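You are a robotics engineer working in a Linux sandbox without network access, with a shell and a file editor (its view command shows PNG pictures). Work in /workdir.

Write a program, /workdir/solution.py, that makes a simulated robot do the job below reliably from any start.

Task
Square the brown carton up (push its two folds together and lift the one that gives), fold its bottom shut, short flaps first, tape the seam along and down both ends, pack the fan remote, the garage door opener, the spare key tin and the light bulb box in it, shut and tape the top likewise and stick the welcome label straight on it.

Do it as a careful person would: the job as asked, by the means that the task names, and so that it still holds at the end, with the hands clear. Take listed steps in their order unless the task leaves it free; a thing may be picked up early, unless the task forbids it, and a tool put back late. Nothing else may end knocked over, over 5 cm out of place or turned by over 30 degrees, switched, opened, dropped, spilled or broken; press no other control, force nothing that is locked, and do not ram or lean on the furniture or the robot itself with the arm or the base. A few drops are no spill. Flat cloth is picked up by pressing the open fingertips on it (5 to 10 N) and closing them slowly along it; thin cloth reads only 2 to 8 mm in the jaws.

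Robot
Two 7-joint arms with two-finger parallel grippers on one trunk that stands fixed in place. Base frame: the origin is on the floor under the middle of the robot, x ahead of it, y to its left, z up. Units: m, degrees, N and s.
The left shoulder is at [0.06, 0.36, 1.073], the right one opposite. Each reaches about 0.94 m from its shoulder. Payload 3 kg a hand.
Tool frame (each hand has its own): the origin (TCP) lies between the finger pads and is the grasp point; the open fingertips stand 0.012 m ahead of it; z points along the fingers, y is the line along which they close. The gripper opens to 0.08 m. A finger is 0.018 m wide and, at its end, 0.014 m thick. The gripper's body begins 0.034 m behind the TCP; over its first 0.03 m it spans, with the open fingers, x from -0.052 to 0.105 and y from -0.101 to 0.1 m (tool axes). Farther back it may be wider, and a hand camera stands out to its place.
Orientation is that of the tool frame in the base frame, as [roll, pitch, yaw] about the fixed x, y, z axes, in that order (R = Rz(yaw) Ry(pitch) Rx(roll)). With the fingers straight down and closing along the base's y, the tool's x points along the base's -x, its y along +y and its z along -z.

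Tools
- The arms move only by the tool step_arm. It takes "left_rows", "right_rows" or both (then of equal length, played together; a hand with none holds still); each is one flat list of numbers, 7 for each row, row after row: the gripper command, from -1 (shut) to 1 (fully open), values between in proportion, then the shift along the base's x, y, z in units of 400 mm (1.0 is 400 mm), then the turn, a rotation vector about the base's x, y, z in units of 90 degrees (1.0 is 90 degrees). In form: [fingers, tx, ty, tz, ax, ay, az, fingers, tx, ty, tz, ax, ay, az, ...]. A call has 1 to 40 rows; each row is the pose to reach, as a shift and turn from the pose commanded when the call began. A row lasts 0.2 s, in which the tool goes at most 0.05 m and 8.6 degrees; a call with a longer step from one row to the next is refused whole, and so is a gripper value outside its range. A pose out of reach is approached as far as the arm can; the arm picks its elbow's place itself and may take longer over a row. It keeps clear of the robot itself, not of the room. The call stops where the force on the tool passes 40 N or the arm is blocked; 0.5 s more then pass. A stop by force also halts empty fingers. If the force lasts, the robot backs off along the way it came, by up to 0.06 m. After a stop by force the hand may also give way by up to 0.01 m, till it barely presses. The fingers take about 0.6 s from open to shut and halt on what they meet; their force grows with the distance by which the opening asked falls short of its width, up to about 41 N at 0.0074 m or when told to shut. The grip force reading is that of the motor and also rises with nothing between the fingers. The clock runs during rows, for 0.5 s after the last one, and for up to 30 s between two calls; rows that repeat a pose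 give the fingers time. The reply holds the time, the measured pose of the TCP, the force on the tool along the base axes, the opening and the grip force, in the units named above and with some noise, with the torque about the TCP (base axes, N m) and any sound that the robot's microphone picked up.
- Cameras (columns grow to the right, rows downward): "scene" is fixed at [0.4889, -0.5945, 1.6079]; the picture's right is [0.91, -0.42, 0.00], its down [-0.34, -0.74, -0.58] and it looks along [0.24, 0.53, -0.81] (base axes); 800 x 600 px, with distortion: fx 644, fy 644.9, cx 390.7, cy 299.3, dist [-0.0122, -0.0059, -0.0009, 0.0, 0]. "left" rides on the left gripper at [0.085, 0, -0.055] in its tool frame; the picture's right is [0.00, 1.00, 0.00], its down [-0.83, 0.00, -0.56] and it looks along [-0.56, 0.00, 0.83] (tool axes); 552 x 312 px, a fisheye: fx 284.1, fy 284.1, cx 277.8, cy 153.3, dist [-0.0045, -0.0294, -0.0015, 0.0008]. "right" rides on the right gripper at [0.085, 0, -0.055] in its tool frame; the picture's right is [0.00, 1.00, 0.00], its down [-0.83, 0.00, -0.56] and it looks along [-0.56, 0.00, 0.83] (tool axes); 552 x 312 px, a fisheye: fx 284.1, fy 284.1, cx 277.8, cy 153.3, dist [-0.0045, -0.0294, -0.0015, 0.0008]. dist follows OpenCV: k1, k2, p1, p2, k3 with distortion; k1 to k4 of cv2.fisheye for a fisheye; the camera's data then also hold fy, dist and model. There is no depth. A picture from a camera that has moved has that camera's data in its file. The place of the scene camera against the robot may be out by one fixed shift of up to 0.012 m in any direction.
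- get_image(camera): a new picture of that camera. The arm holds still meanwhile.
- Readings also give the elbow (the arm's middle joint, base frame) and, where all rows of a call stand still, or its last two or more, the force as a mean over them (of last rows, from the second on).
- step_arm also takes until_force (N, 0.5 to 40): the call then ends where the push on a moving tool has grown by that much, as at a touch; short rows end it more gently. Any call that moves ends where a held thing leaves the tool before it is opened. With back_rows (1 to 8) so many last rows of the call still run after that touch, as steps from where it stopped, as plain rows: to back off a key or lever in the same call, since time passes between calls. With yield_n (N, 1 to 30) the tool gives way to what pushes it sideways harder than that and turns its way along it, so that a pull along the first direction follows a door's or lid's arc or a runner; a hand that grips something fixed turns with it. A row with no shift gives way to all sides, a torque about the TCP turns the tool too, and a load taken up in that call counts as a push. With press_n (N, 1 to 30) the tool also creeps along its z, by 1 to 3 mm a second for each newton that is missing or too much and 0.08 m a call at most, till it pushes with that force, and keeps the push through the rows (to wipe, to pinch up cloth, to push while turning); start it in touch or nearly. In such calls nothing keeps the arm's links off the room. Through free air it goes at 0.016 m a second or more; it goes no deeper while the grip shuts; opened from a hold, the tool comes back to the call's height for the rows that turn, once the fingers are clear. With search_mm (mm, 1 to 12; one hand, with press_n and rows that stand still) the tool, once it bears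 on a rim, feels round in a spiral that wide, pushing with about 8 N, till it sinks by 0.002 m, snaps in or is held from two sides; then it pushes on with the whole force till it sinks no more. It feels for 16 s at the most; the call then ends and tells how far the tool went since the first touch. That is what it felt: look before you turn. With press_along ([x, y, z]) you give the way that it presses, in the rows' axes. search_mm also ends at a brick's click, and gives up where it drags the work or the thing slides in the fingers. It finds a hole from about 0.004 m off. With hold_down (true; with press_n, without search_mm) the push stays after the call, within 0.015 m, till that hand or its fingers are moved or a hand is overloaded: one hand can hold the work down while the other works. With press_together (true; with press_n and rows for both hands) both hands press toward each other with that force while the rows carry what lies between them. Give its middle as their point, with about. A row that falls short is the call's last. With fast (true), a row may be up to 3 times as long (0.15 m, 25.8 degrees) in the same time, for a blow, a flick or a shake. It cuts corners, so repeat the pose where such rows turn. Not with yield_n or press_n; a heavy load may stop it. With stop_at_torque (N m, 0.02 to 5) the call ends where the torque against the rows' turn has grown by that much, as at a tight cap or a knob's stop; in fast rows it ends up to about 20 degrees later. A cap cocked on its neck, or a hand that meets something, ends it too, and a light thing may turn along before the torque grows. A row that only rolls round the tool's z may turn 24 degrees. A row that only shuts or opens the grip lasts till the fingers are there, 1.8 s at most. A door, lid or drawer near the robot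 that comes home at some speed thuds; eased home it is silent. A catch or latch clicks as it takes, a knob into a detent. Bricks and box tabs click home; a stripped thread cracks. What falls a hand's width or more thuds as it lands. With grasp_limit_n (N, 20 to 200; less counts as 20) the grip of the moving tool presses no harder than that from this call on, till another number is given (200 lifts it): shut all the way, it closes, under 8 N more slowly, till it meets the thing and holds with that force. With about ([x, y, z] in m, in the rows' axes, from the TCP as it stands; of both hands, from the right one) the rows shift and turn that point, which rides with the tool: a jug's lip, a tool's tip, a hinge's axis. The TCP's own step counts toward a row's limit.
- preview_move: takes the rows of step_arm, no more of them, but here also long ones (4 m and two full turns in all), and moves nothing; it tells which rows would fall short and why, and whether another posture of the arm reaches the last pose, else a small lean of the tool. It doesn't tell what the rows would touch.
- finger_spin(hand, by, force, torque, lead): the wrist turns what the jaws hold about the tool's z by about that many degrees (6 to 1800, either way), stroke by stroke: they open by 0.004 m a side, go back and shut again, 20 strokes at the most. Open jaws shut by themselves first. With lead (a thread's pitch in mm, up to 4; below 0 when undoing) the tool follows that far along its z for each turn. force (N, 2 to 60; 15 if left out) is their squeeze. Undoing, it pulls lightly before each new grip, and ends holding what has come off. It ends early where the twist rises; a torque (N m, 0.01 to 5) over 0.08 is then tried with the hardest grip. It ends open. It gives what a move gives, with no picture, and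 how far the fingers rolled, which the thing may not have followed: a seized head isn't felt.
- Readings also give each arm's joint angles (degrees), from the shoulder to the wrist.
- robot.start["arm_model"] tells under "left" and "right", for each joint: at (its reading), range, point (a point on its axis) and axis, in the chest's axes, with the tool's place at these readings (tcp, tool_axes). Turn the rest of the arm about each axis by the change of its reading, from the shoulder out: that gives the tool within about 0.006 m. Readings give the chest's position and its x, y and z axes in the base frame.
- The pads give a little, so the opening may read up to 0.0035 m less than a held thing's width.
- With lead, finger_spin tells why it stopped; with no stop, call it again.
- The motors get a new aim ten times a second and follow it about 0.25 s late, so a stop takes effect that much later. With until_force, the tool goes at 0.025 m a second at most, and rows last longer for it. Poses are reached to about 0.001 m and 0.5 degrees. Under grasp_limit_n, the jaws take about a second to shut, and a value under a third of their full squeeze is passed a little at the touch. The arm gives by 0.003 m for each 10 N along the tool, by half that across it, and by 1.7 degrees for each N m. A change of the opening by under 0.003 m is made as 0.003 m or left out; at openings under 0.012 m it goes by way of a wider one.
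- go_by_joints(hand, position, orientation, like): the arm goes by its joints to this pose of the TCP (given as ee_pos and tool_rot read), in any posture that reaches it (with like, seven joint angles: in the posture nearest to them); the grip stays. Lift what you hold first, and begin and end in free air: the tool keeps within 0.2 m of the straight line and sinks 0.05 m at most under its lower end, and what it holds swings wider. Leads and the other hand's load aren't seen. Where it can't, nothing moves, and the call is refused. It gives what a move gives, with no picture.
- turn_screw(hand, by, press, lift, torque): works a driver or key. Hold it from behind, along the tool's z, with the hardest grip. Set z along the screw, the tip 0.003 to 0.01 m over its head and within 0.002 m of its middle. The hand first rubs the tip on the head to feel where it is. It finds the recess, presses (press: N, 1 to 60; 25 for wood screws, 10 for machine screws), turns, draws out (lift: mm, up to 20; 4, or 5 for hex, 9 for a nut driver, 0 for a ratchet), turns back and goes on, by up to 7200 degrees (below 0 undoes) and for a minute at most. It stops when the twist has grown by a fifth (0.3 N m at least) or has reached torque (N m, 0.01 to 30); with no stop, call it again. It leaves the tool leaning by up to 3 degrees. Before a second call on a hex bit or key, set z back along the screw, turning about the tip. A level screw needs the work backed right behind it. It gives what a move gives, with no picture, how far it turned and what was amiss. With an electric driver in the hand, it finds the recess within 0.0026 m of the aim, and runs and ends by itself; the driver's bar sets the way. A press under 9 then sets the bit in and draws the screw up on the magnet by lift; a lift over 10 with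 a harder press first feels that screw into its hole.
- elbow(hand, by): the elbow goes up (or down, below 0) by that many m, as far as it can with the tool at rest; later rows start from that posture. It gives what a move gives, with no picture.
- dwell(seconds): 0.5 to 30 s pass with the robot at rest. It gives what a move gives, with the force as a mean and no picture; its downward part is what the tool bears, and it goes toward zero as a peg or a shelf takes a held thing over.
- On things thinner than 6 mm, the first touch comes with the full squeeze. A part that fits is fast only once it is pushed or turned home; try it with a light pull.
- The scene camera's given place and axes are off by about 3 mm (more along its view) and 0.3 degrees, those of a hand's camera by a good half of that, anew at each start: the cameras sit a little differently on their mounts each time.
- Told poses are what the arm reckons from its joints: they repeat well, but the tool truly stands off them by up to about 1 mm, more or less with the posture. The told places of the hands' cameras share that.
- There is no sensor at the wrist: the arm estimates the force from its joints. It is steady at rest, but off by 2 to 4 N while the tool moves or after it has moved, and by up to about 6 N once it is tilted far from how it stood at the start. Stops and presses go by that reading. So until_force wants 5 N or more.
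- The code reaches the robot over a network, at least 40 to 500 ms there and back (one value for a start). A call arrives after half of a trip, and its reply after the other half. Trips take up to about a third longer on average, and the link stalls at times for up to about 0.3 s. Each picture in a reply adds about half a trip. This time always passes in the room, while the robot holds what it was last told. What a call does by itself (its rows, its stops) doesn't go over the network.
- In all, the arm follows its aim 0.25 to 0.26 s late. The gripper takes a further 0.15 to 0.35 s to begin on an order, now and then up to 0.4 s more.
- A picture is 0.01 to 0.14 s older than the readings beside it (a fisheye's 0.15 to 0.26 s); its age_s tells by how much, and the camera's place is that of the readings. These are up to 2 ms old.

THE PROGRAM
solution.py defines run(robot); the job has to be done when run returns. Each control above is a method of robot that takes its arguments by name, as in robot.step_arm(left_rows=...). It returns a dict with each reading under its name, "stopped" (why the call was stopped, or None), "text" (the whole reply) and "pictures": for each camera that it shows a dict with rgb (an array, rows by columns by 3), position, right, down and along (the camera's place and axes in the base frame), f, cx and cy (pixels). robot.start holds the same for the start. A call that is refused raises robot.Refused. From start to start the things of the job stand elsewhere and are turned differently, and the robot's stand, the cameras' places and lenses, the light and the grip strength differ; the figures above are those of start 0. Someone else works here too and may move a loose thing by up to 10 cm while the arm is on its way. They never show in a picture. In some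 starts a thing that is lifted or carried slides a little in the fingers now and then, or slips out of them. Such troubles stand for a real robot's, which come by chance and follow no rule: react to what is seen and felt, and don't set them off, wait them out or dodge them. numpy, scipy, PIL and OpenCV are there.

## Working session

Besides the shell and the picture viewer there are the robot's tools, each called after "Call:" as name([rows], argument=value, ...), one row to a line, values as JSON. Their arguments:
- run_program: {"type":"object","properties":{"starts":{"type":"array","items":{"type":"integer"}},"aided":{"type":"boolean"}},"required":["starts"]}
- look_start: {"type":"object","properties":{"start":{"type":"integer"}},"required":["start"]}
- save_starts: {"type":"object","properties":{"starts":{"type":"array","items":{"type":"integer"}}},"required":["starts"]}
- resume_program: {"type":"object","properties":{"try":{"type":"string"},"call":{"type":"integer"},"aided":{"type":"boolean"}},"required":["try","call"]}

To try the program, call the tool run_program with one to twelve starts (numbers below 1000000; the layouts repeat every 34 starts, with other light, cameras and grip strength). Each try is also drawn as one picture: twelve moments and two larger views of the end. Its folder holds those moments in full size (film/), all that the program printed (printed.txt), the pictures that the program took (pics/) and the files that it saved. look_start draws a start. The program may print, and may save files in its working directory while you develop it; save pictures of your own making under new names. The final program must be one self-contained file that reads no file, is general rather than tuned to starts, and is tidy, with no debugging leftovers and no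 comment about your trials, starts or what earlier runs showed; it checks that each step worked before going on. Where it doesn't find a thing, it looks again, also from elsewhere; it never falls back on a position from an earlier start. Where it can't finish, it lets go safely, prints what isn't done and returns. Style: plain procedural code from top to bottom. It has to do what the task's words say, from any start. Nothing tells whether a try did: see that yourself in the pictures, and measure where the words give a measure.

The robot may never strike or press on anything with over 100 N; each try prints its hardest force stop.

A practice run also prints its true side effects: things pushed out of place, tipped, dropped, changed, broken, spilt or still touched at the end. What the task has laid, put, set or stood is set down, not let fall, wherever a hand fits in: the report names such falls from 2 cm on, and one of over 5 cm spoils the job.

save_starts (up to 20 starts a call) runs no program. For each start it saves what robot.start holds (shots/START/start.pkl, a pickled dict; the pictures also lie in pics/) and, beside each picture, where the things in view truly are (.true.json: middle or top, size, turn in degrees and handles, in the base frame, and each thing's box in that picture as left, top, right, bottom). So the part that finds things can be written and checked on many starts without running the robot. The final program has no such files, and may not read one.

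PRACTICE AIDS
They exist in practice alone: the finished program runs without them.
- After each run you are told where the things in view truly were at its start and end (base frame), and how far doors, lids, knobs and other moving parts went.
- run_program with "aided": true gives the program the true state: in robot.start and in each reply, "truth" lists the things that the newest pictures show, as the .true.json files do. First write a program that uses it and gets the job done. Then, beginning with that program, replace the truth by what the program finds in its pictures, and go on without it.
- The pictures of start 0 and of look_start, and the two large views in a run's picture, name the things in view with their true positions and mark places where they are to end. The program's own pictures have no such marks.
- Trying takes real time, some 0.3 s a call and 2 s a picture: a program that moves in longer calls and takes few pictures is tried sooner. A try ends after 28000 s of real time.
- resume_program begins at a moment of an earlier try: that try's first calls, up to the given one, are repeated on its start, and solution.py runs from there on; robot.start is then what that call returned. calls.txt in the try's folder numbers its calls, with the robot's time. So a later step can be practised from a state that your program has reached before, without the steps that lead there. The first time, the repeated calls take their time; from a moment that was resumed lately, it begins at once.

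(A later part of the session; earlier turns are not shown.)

```bash
cd /workdir/w; sed -n 1,330p p3_carton.py
```

```text
# ---------------------------------------------------------------- hands

SHOULDER = {"left": vec(0.06, 0.36, 1.073), "right": vec(0.06, -0.36, 1.073)}
SIDE = {"left": 1, "right": -1}
UPRIGHT_POSTURE = {"left": (25, 5, 5, 120, 0, 60, 0), "right": (25, 5, 5, 120, 0, 60, 0)}
POINTING_POSTURE = (60, 35, 10, 110, -112, 85, -45)
TAPING_POSTURE = (-10, 35, 10, 90, 80, 90, 60)


def wrist_for(hand, p, camera):
    """The last joint's angle with the fingers down at p and the camera toward the given direction."""
    return wrap(SIDE[hand] * (yaw_of(camera) - 180 - yaw_of(p - SHOULDER[hand])) + 45) - 45


def easier(hand, p, axis):
    """Of the two directions of an axis, the one for the camera that is farther from the wrist's stops."""
    return min((axis, -axis), key=lambda camera: abs(wrist_for(hand, p, camera) + 45))


def way_to(hand, p, R, height):
    """Waypoints for a roughly downward hand to a pose, over the given height, the wrist turning its free way."""
    p0, R0 = S.aim[hand]
    high = max(height, min(p0[2], p[2]))
    a, b = at_height(p0, max(high, p0[2])), at_height(p, max(high, p[2]))
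    twist = SIDE[hand] * (wrist_for(hand, b, R[:, 0]) - wrist_for(hand, a, R0[:, 0]))
    twist += yaw_of(b - SHOULDER[hand]) - yaw_of(a - SHOULDER[hand])
    middle = [((a + b) / 2, rot(UP, twist / 2) @ R0)] if abs(twist) > 120 and R0[2, 2] < -0.7 else []
    return [(a, R0), *middle, (b, R), (p, R)]


def reach(hand, p, R, height=1.05, opening=None):
    """Bring a roughly downward hand to a pose through free air."""
    way = way_to(hand, p, R, height)
    way[1] += (opening,)
    if not go(hand, *way, may_stop=True):
        shift(hand, UP * max(0.0, height - pose(hand)[0][2]))
        swing(hand, at_height(p, max(height, p[2])), R, (*UPRIGHT_POSTURE[hand][:6], wrist_for(hand, p, R[:, 0])))
        go(hand, (p, R, opening))


def ease(hand, *waypoints):
    """Go where nothing should be in the way, slowly enough to stop if something is."""
    go(hand, *waypoints, until_force=14)


def grip(hand, name, breadth):
    """Shut the fingers on a thing of this breadth and lift it a little."""
    jaws(hand, 0); rb('grip', hand)
    need(abs(width(hand) - breadth) < 0.005, f"the {name} isn't in the fingers")
    S.taken[hand] = S.aim[hand]
    shift(hand, UP * 0.025, step=0.01)


def set_down(hand, p, opening):
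    """Lower what the hand holds to where the hand has the place p, or till it stands, and let go of it."""
    go(hand, (p,), until_force=9, may_stop=True)
    need(width(hand) > 0.012 and pose(hand)[0][2] < p[2] + 0.015, "a thing couldn't be set down")
    jaws(hand, opening); rb('set', hand)
    del S.taken[hand]


def press(hand, newtons, along, *waypoints, hold=8, **options):
    return go(hand, *(waypoints or [(None,)]), press_n=newtons, press_along=along.tolist(), hold=hold, **options)


def watch_pose(hand, centre):
    """Where a hand waits, with its camera on the carton."""
    eye = at_height(centre, 1.22) + vec(-0.19, 0.31 * SIDE[hand], 0)
    return viewpoint(eye, at_height(centre, 0.93), -UP)


def stand_back(centre, hands=HANDS):
    """Raise the hands to where they watch the carton, each in its upright posture."""
    ways = {}
    for hand in hands:
        p, R = watch_pose(hand, centre)
        ways[hand] = [*way_to(hand, p, R, 1.08)[:-1], (p, R, 0.08)]
    move(**ways, may_stop=True)
    for hand in hands:
        p, R = watch_pose(hand, centre)
        like = (*UPRIGHT_POSTURE[hand][:6], wrist_for(hand, p, R[:, 0]))
        if np.abs(vec(*S.reading[hand + "_joint angles"]) - like).max() > 75 or np.linalg.norm(pose(hand)[0] - p) > 0.02:
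            swing(hand, p, R, like)


def make_way_for(hand):
    """Draw the other hand back."""
    other = HANDS[hand == "left"]
    p = vec(0.42, 0.3 if other == "left" else -0.56, 1.12)
    if SIDE[other] * (p - S.aim[other][0])[1] > 0.1:
        reach(other, p, DOWN, opening=0.08)


def let_go():
    """Raise the hands, and put what one of them still holds back where it was taken."""
    S.taken = {hand: place for hand, place in S.taken.items() if width(hand) > 0.012}
    for hand in reversed(HANDS):
        if hand not in S.taken:
            jaws(hand, min(0.08, width(hand) + 0.02), may_stop=True)
        go(hand, (at_height(S.aim[hand][0], max(1.14, S.aim[hand][0][2])),), step=0.02, may_stop=True)
    while S.taken:
        hand, (p, R) = S.taken.popitem()
        go(hand, *way_to(hand, p + UP * 0.08, R, 1.14), may_stop=True)
        go(hand, (p,), until_force=9, may_stop=True)
        jaws(hand, min(0.08, width(hand) + 0.02), may_stop=True)
        shift(hand, UP * 0.2, may_stop=True)


def tried(step, *arguments):
    """Do a step and tell whether it went through; if it didn't, let go."""
    try:
        step(*arguments)
        return True
    except Failed as trouble:
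        print(f"Letting go, as {trouble}."); where(trouble)
        let_go()
        return False


def attempt(step, *arguments):
    """Do a step, and begin it afresh once or twice if it fails."""
    if not (tried(step, *arguments) or tried(step, *arguments)):
        step(*arguments)


# ---------------------------------------------------------------- looking

LOOKOUTS = [("left", vec(0.65, 0.08, TABLE)), ("right", vec(0.66, -0.42, TABLE)), ("left", vec(0.76, 0.17, TABLE)),
            ("left", vec(0.72, -0.12, TABLE)), ("right", vec(0.6, -0.2, TABLE)), ("right", vec(0.66, -0.72, TABLE))]
# The hand, and its camera's height over the things, bearing from them and level distance.
CALIBRATION_VIEWS = [("left", 0.42, 160, 0.17), ("left", 0.28, 90, 0.17), ("left", 0.36, 270, 0.22),
                     ("right", 0.28, 270, 0.17), ("right", 0.42, 200, 0.26), ("right", 0.32, 190, 0.1)]


def look(hand):
    return develop(remounted(picture(hand), S.mounts[hand]))


def look_down(hand, target, height):
    """A picture of a place from that high above it, from the side of the hand's shoulder."""
    back = at_height(SHOULDER[hand] - target, 0)
    eye = target + unit(back) * max(0.4 * height, np.linalg.norm(back) - 0.58) + UP * height
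    make_way_for(hand)
    reach(hand, *viewpoint(eye, target, back), height=1.0, opening=0.08)
    return look(hand)


def search(*names):
    """Look over the table from one place after another till the things are found."""
    missing = set(names)
    for hand, target in LOOKOUTS:
        view = look_down(hand, target, 0.44)
        for name in sorted(missing):
            place = locate(view, name, target, 0.26)
            if place:
                S.places[name] = place
                missing.remove(name)
        if not missing:
            return
    raise Failed(f"the {' and the '.join(sorted(missing))} can't be found")


def calibrate():
    """Find how each hand's camera really sits, from how the small things appear from several sides."""
    names = [LABEL, *SIZES]
    marks = np.array([at_height(S.places[name][0], LOOKS[name].height) for name in names])
    target, sightings = vec(min(marks[:, 0].mean(), 0.68), marks[:, 1].mean(), 0.76), []
    for hand, height, yaw, back in CALIBRATION_VIEWS:
        make_way_for(hand)
        reach(hand, *viewpoint(target + heading(yaw) * back + UP * height, target, heading(yaw)), height=1.0)
        view = look(hand)
        for k, name in enumerate(names):
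            place = locate(view, name, marks[k], 0.02)
            if place:
                sightings.append((HANDS.index(hand), view, k, project(view, at_height(place[0], marks[k, 2]))))

    def misses(unknowns):
        mounts, points = unknowns[:12].reshape(2, 6), marks + unknowns[12:].reshape(-1, 2) @ (X, Y) / 1000
        pixels = [project(remounted(view, mounts[h]), points[k]) - seen for h, view, k, seen in sightings]
        return np.concatenate([*pixels, *mounts / np.repeat((5, 0.45), 3), unknowns[12:] / 50])

    unknowns = least_squares(misses, np.zeros(12 + 2 * len(names)), loss="soft_l1", f_scale=0.7).x
    unknowns = least_squares(misses, unknowns, loss="cauchy").x
    S.mounts = dict(zip(HANDS, unknowns[:12].reshape(2, 6)))
    dbg('MOUNTS', *unknowns[:12].reshape(2, 6).round(2), len(sightings), np.percentile(abs(misses(unknowns)[:2 * len(sightings)]), [50, 90, 100]).round(2))
    for name, by in zip(names, unknowns[12:].reshape(-1, 2)):
        S.places[name] = S.places[name][0] + vec(*by, 0) / 1000, S.places[name][1]; dbg('    ', name, err(name, *S.places[name]))


def see(name, height=0.27):
    """Look at a thing from close by, following it if it isn't where it was, and give its middle and direction."""
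    for _ in range(4):
        last = S.places[name][0]
        hand = "right" if name in (FLAT, GUN) or last[1] < -0.17 else "left"
        place = locate(look_down(hand, at_height(last, LOOKS[name].height), height), name, last, 0.14)
        if not place:
            search(name)
            continue
        S.places[name] = place
        if np.linalg.norm(place[0] - last) < 0.05:
            return place
    raise Failed(f"the {name} can't be made out")


def see_carton(*shapes):
    """Find the opened carton with both hands' cameras, and tell which of the shapes it has."""
    for aside in (0 * X, X * 0.05, Y * 0.08, -Y * 0.08):
        stand_back(S.box[0] + aside)
        S.views = [look(hand) for hand in HANDS]
        found = locate_carton(S.views, shapes, *S.box)
        if found:
            number, *S.box, S.skew = found; boxerr()
            return number
    raise Failed("the carton isn't to be seen as it should be")


def see_face(rim):
    """Find the standing carton, and tell at which stage of being shut its upper face is."""
    return list(STAGES)[see_carton(*(box_shape(rim, stage) for stage in STAGES))]


def box_is_at(spot, yaw):
    return np.linalg.norm(S.box[0] - spot) < 0.02 and abs(wrap(yaw - yaw_of(S.box[1]))) < 5


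# ---------------------------------------------------------------- tape gun

GUN_HEIGHT = 0.769
GUN_GRIP = (-0.04, -0.0175)     # on the handle, along and across the gun from its middle
ROLLER = vec(-0.1825, -0.0335, 0)   # in the tool frame
ROLLER_RADIUS = 0.012
GUN_SPOTS = [vec(x, y, 0) for y in (-0.8, -0.77) for x in (0.66, 0.7, 0.63)]
GRIP_LEAN = rot(Y, -16)         # lets the handle's end bear on the hand, so that the heavy nose can't sag


def gun_grip(centre, nose):
    return at_height(centre, GUN_HEIGHT) + nose * GUN_GRIP[0] + left_of(nose) * GUN_GRIP[1], frame(-UP, -nose) @ GRIP_LEAN


def take_gun():
    """Grip the tape gun by its handle from above and lift it."""
    p, R = gun_grip(*S.places[GUN])
    reach("right", p + UP * 0.06, R, height=0.9, opening=0.06)
    ease("right", (p,))
    grip("right", GUN, 0.022); gg('taken', ('right',))
    S.gun_home = S.gun_home or S.places[GUN]


def put_gun(centre, nose):
    p, R = gun_grip(centre, nose)
    go("right", *way_to("right", p + UP * 0.04, R, 0.86), step=0.03); gg('put', ('right',))
    S.places[GUN] = centre, nose
    set_down("right", p, 0.06)
    shift("right", UP * 0.1)


def bring_gun(centre, nose):
    """See to it that the tape gun lies at a place."""
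    for _ in range(7):
        here, along = see(GUN, 0.3)
        if np.linalg.norm(here - centre) < 0.02 and along @ nose > cos(10):
            return
        if tried(take_gun):
            tried(put_gun, centre, nose)
    raise Failed("the tape gun won't lie where it is put")


def parking_place():
    """A free place for the tape gun, out of the way to the right."""
    view = look_down("right", at_height(GUN_SPOTS[0], TABLE), 0.4)
    footprint = grid(np.arange(-0.17, 0.17, 0.005), np.arange(-0.08, 0.08, 0.005), [TABLE + 0.01])
    return max(GUN_SPOTS, key=lambda spot: min(0.96, share([view], "grey red tape card", spot + footprint))), X


# ---------------------------------------------------------------- squaring

FLAT_SPOT = vec(0.60, -0.38, 0)
FOLD_SPOT = vec(0.60, -0.32, 0)
TAPE_SPOT = vec(0.60, -0.24, 0)
PACK_SPOT = vec(0.60, -0.40, 0)
SEAM_YAW = 8                    # for taping and packing: keeps the right arm within its reach at both ends


def slide_carton(p, R, centre, spot, turn):
    """Press both open fingertips on the carton from a pose just above it, slide its centre to a spot and turn it."""
    reach("right", p, R, height=p[2] + 0.12, opening=0.08)
    press("right", 10, -UP, hold=12)
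    offset = S.aim["right"][0] - centre
    press("right", 10, -UP, *((spot + rot(UP, t) @ offset, rot(UP, 1.25 * t) @ R) for t in np.linspace(0, turn, 4)),
          hold=1, step=0.01, turn=4)
    shift("right", UP * 0.08, step=0.015)


def fetch_flat():
    """See to it that the flat carton lies at its spot, its folds to the left and right."""
    for _ in range(9):
        centre, along = see(FLAT, 0.42)
        turn = wrap(-90 - yaw_of(along))
        if np.linalg.norm(centre - FLAT_SPOT) < 0.02 and abs(turn) < 5:
            return
        if tried(slide_carton, at_height(centre + along * 0.03, 0.775), frame(-UP, -left_of(along)), centre, FLAT_SPOT, turn):
            S.places[FLAT] = FLAT_SPOT, -Y
    raise Failed("the flat carton won't slide into place")


def square_up(level):
    """Push the folds together, lift the right one and take the walls well past square, as they spring back.

    The fold gives most easily when it is pushed at the height of its crease; level is the offset from there.
    """
    centre, along = S.places[FLAT]
    fold, hinge = centre - along * 0.19, centre + along * 0.03
    stop = at_height(fold - along * 0.011, TABLE + TIP + 0.003)

    def corner(angle):
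        return at_height(hinge, 0.7435) + 0.16 * (along * cos(angle) + UP * sin(angle))

    def finger_at(tip, side, tilt):
        """The right hand, wide open, with its outer (1) or inner (-1) fingertip at a point."""
        R = frame(lean(-along, tilt), -left_of(along))
        return tip - side * 0.039 * (along * cos(tilt) - UP * sin(tilt)) - R[:, 2] * TIP, R, 0.078

    def lifter(angle, gap):
        return finger_at(corner(angle) + along * gap + UP * np.interp(angle, [40, 80], [level - 0.0005, -0.003]),
                         1, np.interp(angle, [40, 80], [10, 6]))

    def presser(angle, tilt=-8, clear=0.0):
        return finger_at(corner(angle) - along * np.interp(angle, [100, 135], [0.086, 0.078]) + UP * (clear + 0.001), -1, tilt)

    def backstop(angle):
```

```bash
cd /workdir/w; sed -n 330,630p p3_carton.py
```

```text
    def backstop(angle):
        return (stop - along * max(0.0, 0.043 - 0.055 * cos(angle) / sin(angle)),)

    def push():
        return (idle - force("left")) @ along

    reach("left", stop - along * 0.012 + UP * 0.06, frame(-UP, -along), height=0.95, opening=0.04)
    p, R, opening = lifter(2, 0.012)
    reach("right", p + UP * 0.06, R, height=0.9, opening=opening)
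    move([(stop - along * 0.012 + UP * 0.004,)], [(p + UP * 0.004,)], step=0.015)
    move([(stop,)], [lifter(2, 0.004)], step=0.004, hold=1)
    gap, idle = 0.004, force("left")
    for angle, newtons in ((2, 9), (4.5, 23)):
        while push() < newtons and gap > -0.036:
            gap -= 0.004
            go("right", lifter(angle, gap + 0.004), lifter(angle, gap), step=0.003, touch=True)
        rb(f'push {gap:.3f}')
    gave = push() > 15 and go("right", *(lifter(a, np.interp(a, [6, 22], [gap, -0.010])) for a in range(6, 39, 2)),
                              step=0.008, touch=True, may_stop=True) and push() < 15
    rb(f'gave {gave}')
    if not gave:
        go("right", lifter(2, 0.0), lifter(2, 0.02), step=0.008, may_stop=True)
        move([(stop - along * 0.012,), (stop - along * 0.012 + UP * 0.1,)], [(None,), (p + UP * 0.1,)], may_stop=True)
    need(gave, "the carton's fold doesn't give")
    angles = range(40, 101, 4)
    move([backstop(a) for a in angles], [lifter(a, -0.010) for a in angles], step=0.008, touch=HANDS); rb(100)
    go("right", presser(100, 6), presser(100), step=0.004, turn=4, touch=True)
    aside = backstop(100)[0] - along * 0.015
    go("left", (aside + UP * 0.01,), (aside + UP * 0.12 - along * 0.02,), (at_height(fold - along * 0.24, 1.04),))
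    go("right", *(presser(a) for a in range(103, 120, 3)), step=0.008, touch=True)
    go("right", *(presser(a) for a in range(121, 134, 3)), step=0.008, touch=True); rb(133)
    wait(8)
    go("right", *(presser(a, clear=0.006 + (133 - a) * 0.0007) for a in range(128, 90, -6)), step=0.012)
    shift("right", UP * 0.08)
    S.box = hinge - along * 0.11, along


def open_carton():
    for level in (0, 0.001, -0.001, 0.002, 0):
        fetch_flat()
        if tried(square_up, level):
            return
    raise Failed("the carton won't open")


# ---------------------------------------------------------------- turning the carton over

def roll(middle, half, across, angle, to):
    """Clamp the carton between both hands at a middle, roll it a quarter turn away about that line and set it down."""
    def hands(point, turn, out):
        poses = []
        for hand in HANDS:
            R = rot(across, turn) @ frame(-SIDE[hand] * across, UP) @ rot(Y, -15)
            poses.append((point + SIDE[hand] * across * (half + out + 0.0015) - R[:, 2] * TIP, R, 0.04))
        return poses

    def both(*stations, **options):
        move(*zip(*(hands(*station) for station in stations)), **options)

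    both((middle + UP * 0.06, angle, 0.13), (middle, angle, 0.1)); qq()
    both((middle, angle, 0.012), step=0.02)
    both((middle, angle, -0.005), step=0.006, hold=1, touch=HANDS)
    both((at_height(middle, 0.955), angle, -0.005), (at_height(to, 0.955), angle + 90, -0.005),
         (to + UP * 0.008, angle + 90, -0.005), step=0.02, turn=6, touch=HANDS)
    both((to, angle + 90, -0.005), step=0.004, hold=1, touch=HANDS); rb('rolled'); qq()
    both((to, angle + 90, 0.012), (to + UP * 0.08, min(angle + 90, 20), 0.05), step=0.015)


def stand_tube_up():
    see_carton(tube_shape)
    need(abs(S.skew) < 20, "the carton's walls have sprung back")
    centre, along = S.box
    away = left_of(along)
    roll(at_height(centre - away * 0.015, 0.864), HALF_LENGTH, -along, -35, at_height(FOLD_SPOT + away * 0.04, 0.886))
    S.box = FOLD_SPOT, along


def tip_on_end():
    see_carton(box_shape(BOTTOM_RIM, "shut"))
    centre, along = S.box
    roll(at_height(centre - along * 0.04, 0.894), HALF_WIDTH, left_of(along), -80, at_height(PACK_SPOT + along * 0.062, 0.894))
    S.box = PACK_SPOT, along


def tip_upright():
    see_carton(upended_shape)
    centre, along = S.box
    roll(at_height(centre + along * 0.007, 0.894), HALF_WIDTH, left_of(along), -90, at_height(PACK_SPOT + along * 0.04, 0.825))
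    S.box = PACK_SPOT, along


# ---------------------------------------------------------------- flaps

def fold_short_flaps(rim):
    """With the seam across, push both short flaps in and bend each far down, so that it springs back to level."""
    centre, along = S.box
    toward_robot = -left_of(along)

    def finger(hand, fold, up=0.0, back=0.0):
        inward = along * SIDE[hand]
        dip = np.interp(fold, [0, 60, 115, 170], [55, 50, 45, 82])
        rise = inward * sin(dip) + UP * cos(dip)
        R = frame(inward * cos(dip) - UP * sin(dip), toward_robot * cos(27) - rise * sin(27))
        flap, outside = inward * sin(fold) + UP * cos(fold), UP * sin(fold) - inward * cos(fold)
        thickness = 0.002 + 0.009 * abs(R[:, 0] @ outside) + 0.014 * abs(R[:, 1] @ outside)
        tip = (at_height(centre - inward * (0.112 + back), rim - 0.004 + up) - toward_robot * 0.01
               + flap * np.interp(fold, [0, 90, 115], [0.06, 0.04, 0.035]) + outside * thickness)
        return tip - R[:, 2] * TIP, R, 0.0

    def both(*stations, **options):
        return move(*([finger(hand, *station) for station in stations] for hand in HANDS), **options)

    both((0, 0.06, 0.12), (0, 0, 0.1))
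    both((0, 0, 0.015), step=0.02)
    both(*((fold,) for fold in range(5, 116, 10)), step=0.01, touch=HANDS)
    for hand in HANDS:
        go(hand, *(finger(hand, fold) for fold in np.linspace(115, 162, 8)), step=0.005, turn=5, touch=True)
        wait(6); rb('short', hand)
        go(hand, *(finger(hand, fold) for fold in np.linspace(162, 115, 6)), step=0.01, touch=True)
    both((100,), (85,), (85, 0.13), step=0.02)


def pinch_card(hand):
    jaws(hand, 0); rb('pinch', hand)
    need(0.0008 < width(hand) < 0.008, "the flap isn't between the fingers")


def turn_box(rim, spot, yaw):
    """Pinch a standing long flap from above and slide the carton to a spot, its seam along yaw."""
    centre, along = S.box

    def pinch(share, up=0.0):
        seam = rot(UP, share * wrap(yaw - yaw_of(along))) @ along
        return at_height(centre + (spot - centre) * share - left_of(seam) * 0.0815, rim + 0.066 + up), frame(-UP, -seam)

    reach("right", *pinch(0, 0.06), height=rim + 0.16, opening=0.05)
    ease("right", pinch(0))
    pinch_card("right")
    go("right", *map(pinch, np.linspace(0, 1, 15)[1:]), turn=6)
    jaws("right", 0.04)
    shift("right", UP * 0.09)
    S.box = spot, heading(wrap(yaw + 45, 180) - 45)


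def slide_box(rim, spot, yaw):
    """Slide the carton, its long flaps down, to a spot, its seam along yaw."""
    centre, along = S.box
    slide_carton(at_height(centre, rim + 0.04), frame(-UP, -along), centre, spot, wrap(yaw - yaw_of(along)))
    S.box = spot, heading(yaw)


def crease_long_flaps(rim, sides):
    """With the seam ahead, pinch each long flap from its near end and bend it over until it stays half shut."""
    centre, along = S.box
    across, ahead = left_of(along), frame(along, UP)

    def pinch(side, fold, out=0.0):
        bent = rot(along, side * fold)
        return at_height(centre + side * across * 0.0815 - along * (0.097 + out), rim) + bent @ UP * 0.07, bent @ ahead

    swing("left", at_height(centre - along * 0.15 + across * 0.3, 1.12), ahead, POINTING_POSTURE)
    go("left", (at_height(centre - along * 0.15 + across * 0.22, rim + 0.08),))
    for side in sides:
        go("left", (*pinch(side, 0, 0.05), 0.04), pinch(side, 0), step=0.025)
        pinch_card("left")
        go("left", *(pinch(side, fold) for fold in np.linspace(0, 72, 11)[1:]), hold=1, touch=True)
        wait(6)
        go("left", *(pinch(side, fold) for fold in (64, 56, 48, 42)))
        jaws("left", 0.02)
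        go("left", pinch(side, 42, 0.05))
    go("left", (at_height(centre - along * 0.15, rim + 0.16),), (at_height(centre - along * 0.15 + across * 0.3, 1.15), ahead))
    swing("left", *watch_pose("left", centre), UPRIGHT_POSTURE["left"])


# ---------------------------------------------------------------- taping

def hold_flaps_shut(top):
    """Press both long flaps down with a finger each, and twist them against each other till the carton is square."""
    centre, along = S.box
    twist = np.clip(7 * S.skew, -20, 20)

    def fingers(turn, z):
        ahead = rot(UP, turn) @ along
        R = frame(lean(ahead, 35), ahead)
        return at_height(centre - along * 0.055, z) - R[:, 2] * TIP, R

    reach("left", *fingers(-twist / 2, top + 0.1), height=top + 0.15, opening=0.08)
    go("left", fingers(-twist / 2, top + 0.014), step=0.015, touch=True)
    jaws("left", 0.028, touch=True)
    go("left", fingers(-twist / 2, top + 0.002), step=0.005, touch=True)
    press("left", 20, -UP)
    z = S.aim["left"][0][2] - TIP * cos(35)
    press("left", 20, -UP, fingers(twist / 2, z), turn=2, hold_down=True); rb('shut', 'left')
    need(abs(pose("left")[0][2] - top - 0.014) < 0.006, "the long flaps don't lie shut")


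def hold_box_down(hand, top, ahead):
    """Press on the shut carton beside its long edge, so that it can't slide."""
    centre, along = S.box
    outward = SIDE[hand] * left_of(along)
    R = frame(lean(-outward, 35), outward)
    p = at_height(centre + along * ahead + outward * 0.064, top + 0.012) - R[:, 2] * TIP
    go(hand, (p + outward * 0.12 + UP * 0.1, R, 0.04), (p + outward * 0.02 + UP * 0.03,), (p,))
    press(hand, 25, -UP, hold_down=True); rb('held', hand); qq()
    need(abs(pose(hand)[0][2] - top - 0.014) < 0.008, "the carton isn't under the hand")


def tape_seam(top):
    """Roll the tape up the far end, along the seam and down the near end, and cut it."""
    centre, along = S.box
    across, roller = left_of(along), ROLLER.copy()

    def gun(place, tilt):
        R = frame(across, UP) @ rot(UP, -tilt)
        return place - R @ roller, R @ GRIP_LEAN

    def feel(face, outward):
        """Press the roller on a face and tell how far out it stands from where it was thought to be."""
        press("right", 8, -outward, hold=16, touch=True)
        p, R = pose("right")
        off = (p + R @ GRIP_LEAN.T @ roller - face) @ outward - ROLLER_RADIUS; rb('feel %.4f' % off)
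        need(abs(off) < 0.012, "the tape gun's roller doesn't meet the carton")
        return off

    def round_edge(edge, radius, bearings, tilts):
        return [gun(edge + radius * (UP * cos(b) + along * sin(b)), t) for b, t in zip(bearings, tilts)]

    def run_along(*waypoints, step=0.005, **options):
        go("right", *waypoints, step=step, turn=4, touch=True, **options); rb('run', 'right')

    far = at_height(centre + along * HALF_LENGTH, top)
    start = far + along * (ROLLER_RADIUS + 0.008) - UP * 0.055
    poised = gun(at_height(start - across * 0.24 - along * 0.13, 0.88), 0)
    go("right", (at_height(S.aim["right"][0], 0.95),), (poised[0] - across * 0.06,), poised); qq(); gg('poised', ('right',))
    hold_flaps_shut(top)
    go("right", gun(start - across * 0.15 + UP * 0.02, 0), gun(start - across * 0.05, 0), gun(start, 0)); qq()
    far = far + along * feel(far, along)
    run_along(gun(far + along * 0.005 - UP * 0.055, 0), gun(far + along * 0.005 - UP * 0.005, 0))
    run_along(gun(far + along * 0.005 + UP * 0.021, 0), gun(far - along * 0.02 + UP * 0.021, 0))
    roller[0] -= feel(far, UP)
    run_along(gun(far - along * 0.055 + UP * 0.0095, 0), step=0.008)
    need(width("right") < 0.0235, "the tape gun's roller is caught")
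    shift("left", UP * 0.07)
    shift("left", across * 0.15)
    hold_box_down("left", top, -0.03)
    near = far - along * 2 * HALF_LENGTH
    run_along(gun(near + along * 0.008 + UP * 0.009, 20), step=0.008); qq()
    run_along(*round_edge(near - UP * 0.007, 0.017, range(-10, -91, -20), range(24, 57, 8)),
              gun(near - along * 0.017 - UP * 0.014, 56), hold=1); qq()
    near = near - along * feel(near, -along)
    end = near - along * 0.0075 - UP * 0.058
    run_along(gun(end + UP * 0.044, 56), gun(end, 56), step=0.004, hold=2); qq()
    S.heard = ""
    for tilt in (46, 40, 35, 30, 25):
        if "snap" not in S.heard:
            run_along(gun(end - along * 0.001, tilt), hold=1)
    need("snap" in S.heard, "the tape isn't cut")
    shift("right", -along * 0.03, step=0.005)
    shift("left", UP * 0.06)
    go("right", gun(end - along * 0.035 - across * 0.15 + UP * 0.05, 30), poised, (poised[0] - across * 0.06, DOWN)); qq()


def tape(rim, gun_place):
    see(GUN, 0.3)
    take_gun()
    tape_seam(rim + 0.002)
    put_gun(*gun_place)


def is_taped(rim):
    """Whether the tape lies along the seam and down both ends."""
    centre, along = S.box
    shares = [share(S.views, "tape", at_height(centre, rim) + along * np.linspace(-0.1, 0.1, 21)[:, None])]
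    for hand, end in zip(HANDS, (-along, along)):
        wall = at_height(centre + end * HALF_LENGTH, rim - 0.025)
        p, R = viewpoint(wall + end * 0.07 + left_of(along) * SIDE[hand] * 0.15 + UP * 0.11, wall, -UP)
        reach(hand, p, R, height=1.12); qq(hand)
        shares.append(share([look(hand)], "tape", wall + UP * np.linspace(-0.015, 0.015, 11)[:, None]))
        shift(hand, UP * 0.1)
    dbg('TAPE', np.round(shares, 2))
    return min(shares) > 0.8


def shut_face(rim, gun_place):
    """Look at the face that is up and do what it calls for next, till it is shut and taped."""
    for _ in range(13):
        stage = see_face(rim); dbg('stage', stage)
        spot = (FOLD_SPOT, -90) if stage == "open" else (TAPE_SPOT, SEAM_YAW)
        if stage == "shut" and is_taped(rim):
            return
        if not box_is_at(*spot):
            tried(slide_box if STAGES[stage][1] else turn_box, rim, *spot)
        elif stage == "open":
            tried(fold_short_flaps, rim)
        elif stage in ("short flaps in", "half creased"):
            tried(crease_long_flaps, rim, (-1,) if stage == "half creased" else (1, -1))
        else:
            tried(tape, rim, gun_place)
    raise Failed("the carton's flaps can't be shut and taped")
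```

```bash
cd /workdir/w; cat p4_pack.py p5_label.py p6_run.py; cat dw.py e1.py mk.sh pr.sh sum.sh ed.py
```

```text
# ---------------------------------------------------------------- packing

RELAY_SPOTS = [vec(x, -0.2, 0) for x in (0.6, 0.57, 0.64, 0.68)]
CARTON_FLOOR = 0.745
HAND_OFFSET = 0.016             # of the TCP from the carton's middle, when the hand is inside it

# In the order of packing: place across the carton, height above its floor, side of the hand's camera.
# They make a narrow pile in the middle, which leaves room for the short flaps to be bent in.
PILE = {TIN: (-0.041, 0.0, 1), OPENER: (0.046, 0.0, -1), REMOTE: (-0.016, 0.024, 1), BULB: (-0.016, 0.044, 1)}
COLOURS = {TIN: "red", OPENER: "black", REMOTE: "grey", BULB: "yellow"}


def block(low, high, spacing=0.007):
    """Points that fill a block."""
    axes = [np.linspace(a, b, 1 + math.ceil((b - a) / spacing)) for a, b in zip(low, high)]
    return np.stack(np.meshgrid(*axes), -1).reshape(-1, 3)


def hand_points(opening):
    """Points on the fingers, the gripper's body and its camera, in the tool frame."""
    finger = np.vstack([block((-0.009, 0, -0.008), (0.009, 0.014, TIP)), block((-0.01, 0, -0.034), (0.01, 0.027, -0.012))])
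    finger += Y * opening / 2
    return np.vstack([finger, finger * (1, -1, 1), block((-0.032, -0.101, -0.09), (0.032, 0.101, -0.034), 0.014),
                      block((-0.052, -0.045, -0.09), (0.11, 0.045, -0.034), 0.014)])


def obstacles(besides):
    """What stands on the table, each as its middle, direction and size: feeder, label, leaflet, carton, items."""
    label, away = S.places[LABEL]
    things = [(label + away * 0.025, away, vec(0.118, 0.12, 0.075)), (label, away, vec(0.114, 0.076, 0.076)),
              (vec(S.far_side + 0.2, -0.25, 0), X, vec(0.2, 0.6, 0.4)), (*S.box, vec(0.235, 0.175, 0.19))]
    return things + [(*S.places[name], SIZES[name]) for name in PILE if name in S.places and name != besides]


def clearance(points, things):
    least = 1.0
    for centre, along, size in things:
        d = points - at_height(centre, TABLE)
        outside = np.column_stack([abs(d @ along) - size[0] / 2, abs(d @ left_of(along)) - size[1] / 2, d[:, 2] - size[2]])
        least = min(least, (np.linalg.norm(np.maximum(outside, 0), axis=1) + np.minimum(outside.max(1), 0)).min())
    return least


def item_points(name, centre, along):
    half = SIZES[name] / 2
    return at_height(centre, TABLE + half[2]) + block(-half, half, 0.012) @ np.array([along, left_of(along), UP])


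def hand_for(p, R):
    """The hand that reaches a pose, the left by choice, or None."""
    for hand in HANDS if p[1] < 0.03 else HANDS[:1]:
        if -190 < wrist_for(hand, p, R[:, 0]) < 100 and 0.36 < np.linalg.norm(p - R[:, 2] * 0.23 - SHOULDER[hand]) < 0.775:
            return hand


def best_grip(name, centre, along):
    """The grip across an item's width that has most room around it: that room, and the pose."""
    size, things = SIZES[name], obstacles(name)
    hand, options = hand_points(size[1] + 0.022), [(-1.0, -1.0, None, None)]
    for tilt, slide, camera in itertools.product((0, 15, -15, 30), (0, -0.15, 0.15, -0.27, 0.27), (along, -along)):
        R = frame(lean(camera, tilt), camera)
        p = at_height(centre + along * slide * size[0], TABLE + size[2] / 2 + 0.007)
        awkward = abs(tilt) * 1e-4 + abs(slide) * 0.01
        if hand_for(p, R) and options[-1][0] < 0.012 - awkward:
            room = clearance(p + hand @ R.T, things)
            options.append(max(options[-1], (min(room, 0.012) - awkward, room, p, R), key=lambda option: option[0]))
    _, room, p, R = options[-1]
    return min(room, clearance(item_points(name, centre, along), things[:2]) + 0.002), p, R


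def best_slide(name):
    """Where to press on a hemmed-in item with shut fingertips, and by how much to slide it to get a grip on it."""
    (centre, along), size, things = S.places[name], SIZES[name], obstacles(name)
    hand, body = hand_points(0), item_points(name, centre, along)
    presses = []
    for yaw, tilt, slide in itertools.product(range(0, 360, 15), (0, 20, 35, 48), (0, -0.2, 0.2)):
        R = frame(lean(heading(yaw), tilt), heading(yaw))
        p = at_height(centre + along * slide * size[0], TABLE + size[2] + 0.009 * sin(tilt)) - R[:, 2] * TIP
        if hand_for(p, R):
            presses.append((min(clearance(p + hand @ R.T, things), 0.015) - tilt * 1e-4 - abs(slide) * 0.01, p, R))
    presses = sorted(presses, key=lambda option: -option[0])[:6]
    options, tight, shares = [], min(0.008, clearance(body, things) - 0.001), np.linspace(0, 1, 6)[1:]
    for distance, yaw in itertools.product((0.03, 0.055, 0.085, 0.12), range(0, 360, 20)):
        by = heading(yaw) * distance
        x, y, _ = centre + by
        if x > min(centre[0], 0.55) and y < S.left_side and clearance(np.vstack([body + by * k for k in shares]), things) > tight:
            room = best_grip(name, centre + by, along)[0]
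            if room == -1:
                room = -0.1 * x
            for score, p, R in presses:
                if hand_for(p + by, R):
                    free = min(score, clearance(np.vstack([p + by * k + hand @ R.T for k in shares[::2]]), things))
                    options.append((3 * free + min(room, 0.016) - distance * 0.03, free, room, p, R, by))
    need(options, f"the {name} is hemmed in")
    return max(options, key=lambda option: option[0])[1:]


def slide_item(name):
    _, _, p, R, by = best_slide(name)
    hand = min(hand_for(p, R), hand_for(p + by, R), key=lambda hand: hand != hand_for(p, R))
    make_way_for(hand)
    reach(hand, p + UP * 0.008, R, height=0.93, opening=0)
    press(hand, 8, -UP, hold=12)
    press(hand, 8, -UP, (S.aim[hand][0] + by,), hold=1, step=0.006)
    shift(hand, UP * 0.12)
    S.places[name] = S.places[name][0] + by, S.places[name][1]


def grip_item(hand, name, p, R):
    """Take an item across its width and lift it a little."""
    make_way_for(hand)
    reach(hand, p + UP * 0.05, R, height=0.93, opening=SIZES[name][1] + 0.022)
    ease(hand, (p,))
    grip(hand, name, SIZES[name][1])


def relay(name):
    """Bring an item to a free spot beside the carton, where the right hand can take it as it needs to."""
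    (centre, along), size = S.places[name], SIZES[name]
    room, p, R = best_grip(name, centre, along)
    if room < 0.007:
        return slide_item(name)
    hand = hand_for(p, R)
    grip_item(hand, name, p, R)
    hand_at = hand_points(size[1] + 0.022) @ DOWN.T + UP * (TABLE + 0.017)
    spot = max(RELAY_SPOTS, key=lambda spot: min(0.01, clearance(
        np.vstack([spot + hand_at, item_points(name, spot, X)]), obstacles(name))))
    turns = [rot(UP, yaw - yaw_of(along)) for yaw in (0, 180)]
    turn = min(turns, key=lambda Q: -(Q @ R)[0, 2] + 0.01 * (Q @ R)[0, 0])
    p, R = spot + turn @ (p - centre), turn @ R
    S.places[name] = spot, X
    go(hand, *way_to(hand, p + UP * 0.03, R, 0.89))
    set_down(hand, p, size[1] + 0.022)
    shift(hand, UP * 0.1)


def packing_grip(name):
    """The right hand's pose on an item for taking it into the carton, or None where that can't be had."""
    (centre, along), size, (place, _, side) = S.places[name], SIZES[name], PILE[name]
    camera = along * np.sign(-along[0])
    p = at_height(centre - camera * (HAND_OFFSET + place * side), TABLE + min(size[2] + 0.002, 0.03))
    R = frame(lean(camera, 10), camera)
    if p[1] < -0.14 and 0.52 < p[0] < 0.75 and -camera[0] > cos(30) and clearance(p + hand_points(size[1] + 0.022) @ R.T, obstacles(name)) > 0:
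        return p, R


def put_in_carton(name):
    (_, level, side), (middle, seam), (p, R) = PILE[name], S.box, packing_grip(name)
    grip_item("right", name, p, R)
    camera = left_of(seam) * side
    R = frame(lean(camera, 10), camera)
    p = at_height(middle - camera * HAND_OFFSET, max(0.781, CARTON_FLOOR + level + p[2] - TABLE + 0.001))
    go("right", *way_to("right", at_height(p + camera * 0.021, 0.985), R, 0.985))
    ease("right", (at_height(p + camera * 0.018, 0.935),), (at_height(p, 0.92),), (p + UP * 0.012,)); rb('low', 'right')
    set_down("right", p, SIZES[name][1] + 0.016)
    go("right", (p + UP * 0.02,), (at_height(p, 0.93),), (at_height(p, 1.0),), step=0.015)


def fetch_and_put(name):
    for _ in range(7):
        see(name)
        if packing_grip(name):
            return put_in_carton(name)
        relay(name)
    raise Failed(f"the {name} can't be brought to hand")


def seen_inside(name):
    """See to it that the open carton stands at its spot, and tell how much of its floor shows an item's colour."""
    for _ in range(4):
        see_carton(box_shape(TOP_RIM, "open"))
        if box_is_at(PACK_SPOT, SEAM_YAW):
            middle, seam = S.box
            reach("right", *viewpoint(at_height(middle - X * 0.03, 1.12), at_height(middle, 0.76), -X), opening=0.08)
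            floor = grid(np.arange(-0.1, 0.1, 0.003), np.arange(-0.075, 0.075, 0.003), [0.77])
            return share([look("right")], COLOURS[name], placed(*middle[:2], yaw_of(seam), floor)[0])
        tried(turn_box, TOP_RIM, PACK_SPOT, SEAM_YAW)
    raise Failed("the carton won't slide into place")


def pack(name):
    """Bring an item to hand and lay it in the carton."""
    before = seen_inside(name)
    for _ in range(5):
        tried(fetch_and_put, name)
        after = seen_inside(name); dbg('INSIDE %.3f %.3f' % (before, after)); tt(name)
        if after > before + 0.025:
            del S.places[name]
            return
    raise Failed(f"the {name} isn't in the carton")
# ---------------------------------------------------------------- label

LABEL_PLACE = 0.04              # of its middle from the seam


def take_label():
    """Pinch the end of the label that juts out of the feeder and peel it off."""
    centre, away = see(LABEL, 0.23)
    edge = at_height(centre - away * LABEL_LENGTH / 2, LABEL_HEIGHT)
    R = frame(lean(away, 55), left_of(away))

    def at(inward, up):
        return edge + away * inward + UP * up, R

    reach("left", *at(-0.06, 0.08), height=1.0, opening=0.03); qq()
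    go("left", at(-0.03, 0.01), at(0.008, 0), at(0.0134, 0.017), step=0.008); rb('in', 'left'); qq()
    jaws("left", 0); rb('shut', 'left')
    go("left", at(0.009, 0.029), at(0, 0.048), at(-0.03, 0.078), at(-0.05, 0.13), step=0.006)


def stick_label(top):
    """Lay the label on the left flap, far end first, and rub it down."""
    centre, along = S.box
    across = left_of(along)
    end = at_height(centre + across * LABEL_PLACE + along * LABEL_LENGTH / 2, top)

    def laying(slopes, up=0.0):
        """The label with its far end on the carton, its thirds rising at these slopes."""
        p = end + UP * up + sum(n * (UP * sin(a) - along * cos(a)) for n, a in zip((0.038, 0.038, 0.03), slopes))
        return p, frame(lean(along, 90 - slopes[2]), across)

    hold_box_down("right", top, 0.06)
    p, R = laying((55, 47, 32), 0.04)
    go("left", (at_height(S.aim["left"][0], p[2] + 0.02),), (p + UP * 0.02, R), (p, R)); qq()
    go("left", laying((55, 47, 32), -0.002), step=0.006, hold=1)
    go("left", laying((30, 35, 40)), laying((10, 25, 50)), laying((0, 8, 60)), step=0.006, hold=1); rb('laid'); qq()
    jaws("left", 0.016, hold=3)
    shift("left", -S.aim["left"][1][:, 2] * 0.08, step=0.006)
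    R = frame(lean(along, 20), across)
    for inward in (0.019, 0.057, 0.095):
        p = end - along * inward - R[:, 2] * TIP
        go("left", (p + UP * 0.04, R, 0), (p + UP * 0.007,), step=0.02)
        press("left", 10, -UP); rb('rub', 'left')
        shift("left", UP * 0.04)
    shift("right", UP * 0.08)


def label_carton():
    for _ in range(3):
        see_face(TOP_RIM)
        if not box_is_at(TAPE_SPOT, SEAM_YAW):
            tried(slide_box, TOP_RIM, TAPE_SPOT, SEAM_YAW)
            see_face(TOP_RIM)
        if tried(take_label):
            tried(stick_label, TOP_RIM + 0.002)
        see_face(TOP_RIM)
        centre, along = S.box
        place = locate(look_down("left", at_height(centre, TOP_RIM), 0.27), LABEL, centre, 0.1, TOP_RIM + 0.003 - LABEL_HEIGHT)
        if place:
            dbg('LABEL', (place[0] - centre) @ along, (place[0] - centre) @ left_of(along), yaw_of(place[1]) - yaw_of(along)); tt(LABEL)
            return need(abs(place[1] @ along) > cos(8), "the label isn't straight")
    raise Failed("the label isn't on the carton")
# ---------------------------------------------------------------- the job

def survey():
    S.places, S.gun_home = {}, None
    S.mounts = {hand: np.zeros(6) for hand in HANDS}
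    search(*LOOKS)
    calibrate()
    spread = np.array([S.places[name][0] for name in (LABEL, *PILE)])
    S.far_side, S.left_side = max(0.74, spread[:, 0].max()), spread[:, 1].max() + 0.03
    S.parking = parking_place()


def shut_bottom():
    attempt(stand_tube_up)
    shut_face(BOTTOM_RIM, S.parking)
    attempt(tip_on_end)
    attempt(tip_upright)


def shut_top():
    """The carton is first turned the other way round, which brings its front flap to the left for the label."""
    tried(turn_box, TOP_RIM, FOLD_SPOT, 90)
    shut_face(TOP_RIM, S.gun_home)


STEPS = [("finding the things", survey),
         ("putting the tape gun aside", lambda: bring_gun(*S.parking)),
         ("squaring the carton up", open_carton),
         ("shutting and taping the bottom", shut_bottom),
         *((f"packing the {name}", lambda name=name: pack(name)) for name in PILE),
         ("shutting and taping the top", shut_top),
         ("sticking the label on", label_carton),
         ("putting the tape gun back", lambda: bring_gun(*S.gun_home))]


def run(robot):
    begin(robot)
    for number, (name, step) in enumerate(STEPS):
        try:
            stage(number, name); step()
        except (Failed, robot.Refused) as trouble:
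            where(trouble); let_go()
            print(f"Stopped: {trouble}. Not done: {', '.join(name for name, _ in STEPS[number:])}.")
            return
    print("The carton is packed, taped and labelled.")

# ======================================================== DEV ONLY
import pickle
np.set_printoptions(precision=4, suppress=True, linewidth=170)
_note = note
def note(reading):
    _note(reading)
    if reading is S.robot.start: return
    odd = [l for l in reading['text'].split('\n') if l.strip() and not any(l.startswith(k + ':') for k in reading) and not l.startswith(('stops so', 'taken'))]
    if reading['stopped']: print('   STOP', reading['stopped'][:150])
    if odd and 'as much as was asked' not in odd[0]: print('   !!', *[o[:220] for o in odd])
_move = move
def move(*a, **k):
    ok = False
    try:
        ok = _move(*a, **k); return ok
    finally:
        if not ok and not S.reading['stopped']: rb('   SHORT'); qq()
_begin = begin
def begin(robot):
    _begin(robot); S.T = {}
    for h in HANDS:
        if S.reading[h + '_finger_force'] > 8: S.opening[h] = 0
def picture(camera):
    r = S.robot.get_image(camera=camera)
    t = r.get('truth') or []
    if isinstance(t, dict): t = t.get('things', t)
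    S.Tprev = getattr(S, 'Tnow', {}); S.Tnow = {x['name']: x for x in t}; S.T.update(S.Tnow)
    P = r['pictures'][camera]; S.nk = getattr(S, 'nk', 0) + 1
    Q = {k: v for k, v in P.items() if k != 'rgb'}; Q['png'] = cv2.imencode('.png', P['rgb'][..., ::-1])[1]
    Q.update(truth=S.Tnow, cam=camera, poses={h: pose(h) for h in HANDS})
    pickle.dump(Q, open('v%03d_%s.pkl' % (S.nk, camera), 'wb')); print('  pic', S.nk, camera)
    return P
def dbg(*a): print(*a)
def where(e):
    import traceback
    print('FAILED', repr(e)[:200], [f'{x.name}:{x.lineno}' for x in traceback.extract_tb(e.__traceback__)][1:]); rb(); qq()
def stage(number, name):
    print('=====', number, name, 't%.0f' % S.reading['clock'], 'call', S.calls)
    pickle.dump({k: v for k, v in vars(S).items() if k in KEEP}, open('state%d.pkl' % number, 'wb'))
KEEP = ('mounts', 'places', 'carried', 'gun_home', 'far_side', 'left_side', 'parking', 'box', 'skew')
def err(name, c, a):
    T = S.Tnow
    if name == FLAT:
        if 'brown carton' not in T: return ''
        t = flat_true(T)
    else:
        v = T.get({GUN: 'red tape gun'}.get(name, name))
        if not v: return ''
        t = at_height(v['centre'], 0), heading(v['yaw'] + 90 * (name == LABEL))
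    return 'err %s %.1f' % (((c - t[0])[:2] * 1e3).round(1), wrap(yaw_of(a) - yaw_of(t[1]), 180)) + (' z%.3f tilt %s' % (v['centre'][2], v['tilt']) if name in SIZES else '')
def boxerr():
    T = {**S.Tprev, **S.Tnow}
    try:
        c, e = box_true(T, yaw_of(S.box[1])); print('BOX', S.box[0][:2], 'yaw %.1f skew %.1f' % (yaw_of(S.box[1]), S.skew), 'err', ((S.box[0] - c)[:2] * 1e3).round(1), '%.1f' % wrap(yaw_of(S.box[1]) - yaw_of(e)), 'true skew', skew_true(T, e), end='')
    except Exception: print('BOX', S.box[0][:2], 'yaw %.1f skew %.1f' % (yaw_of(S.box[1]), S.skew), end='')
    state(T)
class Counting:
    def __init__(self, robot): self.r = robot; S.calls = 0
    def __getattr__(self, k):
        v = getattr(self.r, k)
        if k in ('start', 'Refused'): return v
        def f(**a):
            out = v(**a); S.calls += 1; return out
        return f
def snap(name, c='scene', show=True):
    P = picture(c); cv2.imwrite(name + '.png', P['rgb'][..., ::-1]); T = S.Tnow; o = []
    for k, v in T.items():
        if k.startswith('brown carton ') and 'now' in v: o.append(''.join(w[0] for w in k.split()[2:]) + '=%g' % v['now'])
    if 'brown carton' in T: v = T['brown carton']; o.append(f"C{v['centre']} y{v['yaw']} t{v['tilt']}")
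    if show: print('  [%s]' % name, ' '.join(sorted(o)))
    return T
def rb(tag='', *hs):
    r = S.reading
    print(tag, 't%.0f' % r['clock'], *[f"|{h[0]} {np.round(r[h+'_ee_pos'],3).tolist()} F{r[h+'_force']} w{r[h+'_grip_width']}" for h in hs or HANDS])
def qq(*hs): print('  q', *[np.round(S.reading[h + '_joint angles']).astype(int).tolist() for h in hs or HANDS])
def tt(*names):
    for n in names:
        v = S.Tnow.get(n); print('  ', n, v and {k: v[k] for k in v if k not in ('name', 'box')})
def flat_true(T):
    if 'brown carton' in T:
        v = T['brown carton']; e = heading(v['yaw']); return at_height(v['centre'], 0) + e * .08, e
    v = T['brown carton back wall']; e = -left_of(-vec(*v['axis'])); return at_height(v['centre'], 0) - e * .08, unit(e)
def box_true(T, want):
    W = {k.split()[2]: v for k, v in T.items() if k.startswith('brown carton') and k.endswith('wall')}
    v = T['brown carton']; e = heading(v['yaw']); n = left_of(e)
    o = next(w for k, w in W.items()); c = at_height(v['centre'], 0)
    c = c + n * .0815 * np.sign((at_height(o['centre'], 0) - c) @ n)
    e = e * np.sign(e @ heading(want))
    c = c + e * .0815 * sin(skew_true(T, e)) * np.sign((c - at_height(v['centre'], 0)) @ left_of(e))
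    return c, e
def ends(top, tag='e'):
    c, e = S.box
    p, R = viewpoint(at_height(c - e * .22 + Y * .12, top + .03), at_height(c - e * .11, top - .03), -UP)
    go('left', (at_height(p, 1.1), R), (p, R), may_stop=True); snap(tag + 'near', 'left', 0); go('left', (at_height(p, 1.15), R), may_stop=True)
    p, R = viewpoint(at_height(c + e * .17 - Y * .17, top + .06), at_height(c + e * .11, top - .03), -UP)
    go('right', (at_height(p, 1.1), R), (p, R), may_stop=True); snap(tag + 'far', 'right', 0); go('right', (at_height(p, 1.15), R), may_stop=True)
def skew_true(T, e):
    for k, v in T.items():
        if k.startswith('brown carton') and k.endswith('wall') and 'now' in v: return round((90 - v['now'] if k.split()[2] != 'back' else v['now'] - 90) * (1 if v['centre'][2] > .83 else -1), 1)
    return 0
def state(T):
    o = [''.join(w[0] for w in k.split()[2:]) + '=%g' % v['now'] for k, v in T.items() if k.startswith('brown carton ') and 'now' in v]
    print(' ', *sorted(o))
def guarded(f):
    def run(robot):
        try: f(Counting(robot))
        except Exception as e: where(e)
        print(' \n' * 1100)
    return run
def load(path, **k):
    vars(S).update(pickle.load(open('/workdir/runs/' + path, 'rb'))); vars(S).update(k)
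def gg(tag='', cams=('right', 'scene')):
    T = {}
    for c in cams: picture(c); T.update(S.Tnow)
    p, R = pose('right'); v = T.get('red tape gun')
    if v: print('   GUN', tag, 'centre', ((vec(*v['centre']) - p) @ R * 1000).round(0) - (-40, 17.5, 0), 'handle', ((vec(*v['handles'][0]) - p) @ R * 1000).round(0) - (54, 0, 0), 'ff', S.reading['right_finger_force'], 'M', S.reading['right_moment'], end='')
    state(T)
def resume(robot, path, number, first=None, last=99, **k):
    begin(robot); load(path, **k)
    for n, (name, step) in enumerate(STEPS):
        if number <= n <= last: stage(n, name); (first if first and n == number else step)()
def run(robot):
    resume(robot, '077_start53/state3.pkl', 3, lambda: (shut_face(BOTTOM_RIM, S.parking), attempt(tip_on_end), attempt(tip_upright)), box=(TAPE_SPOT, heading(8)))
#!/bin/bash
cd /workdir/w; parts=$(ls p[0-9]_*.py)
if [ "$1" = final ]; then for f in $parts; do cat $f; [ $f != $(echo $parts | awk '{print $NF}') ] && printf '\n\n'; done > ../solution.py; else (cat $parts dw.py ${1:-e1.py}; echo "run = guarded(run)") > ../solution.py; fi
python -m pyflakes ../solution.py 2>/dev/null | grep -v redefinition | head; python -c "import ast;ast.parse(open('/workdir/solution.py').read())"
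#!/bin/bash
# print the non-blank printed lines of a run (default: last)
d=$(ls -d /workdir/runs/${1:-*}* | tail -1); grep -v '^\s*$' $d/printed.txt | cut -c1-${W:-190}
#!/bin/bash
# short summary of runs matching a prefix
for d in /workdir/runs/$1*; do echo "#### $d"; grep -v '^\s*$' $d/printed.txt | grep -E "${G:-=====|FAILED|STOP|SHORT|!!|Stopped|MOUNTS|packed|trying}" | cut -c1-${W:-170}; done
def sub(path, old, new, count=1):
    s = open(path).read(); assert old in s, (path, old[:60]); open(path, 'w').write(s.replace(old, new, count))
def between(path, a, b, new):
    s = open(path).read(); i = s.index(a); j = s.index(b, i) if b else len(s); open(path, 'w').write(s[:i] + new + s[j:])
P1, P2, P3, P4, P5, P6 = 'p1_base.py p2_vision.py p3_carton.py p4_pack.py p5_label.py p6_run.py'.split()
```

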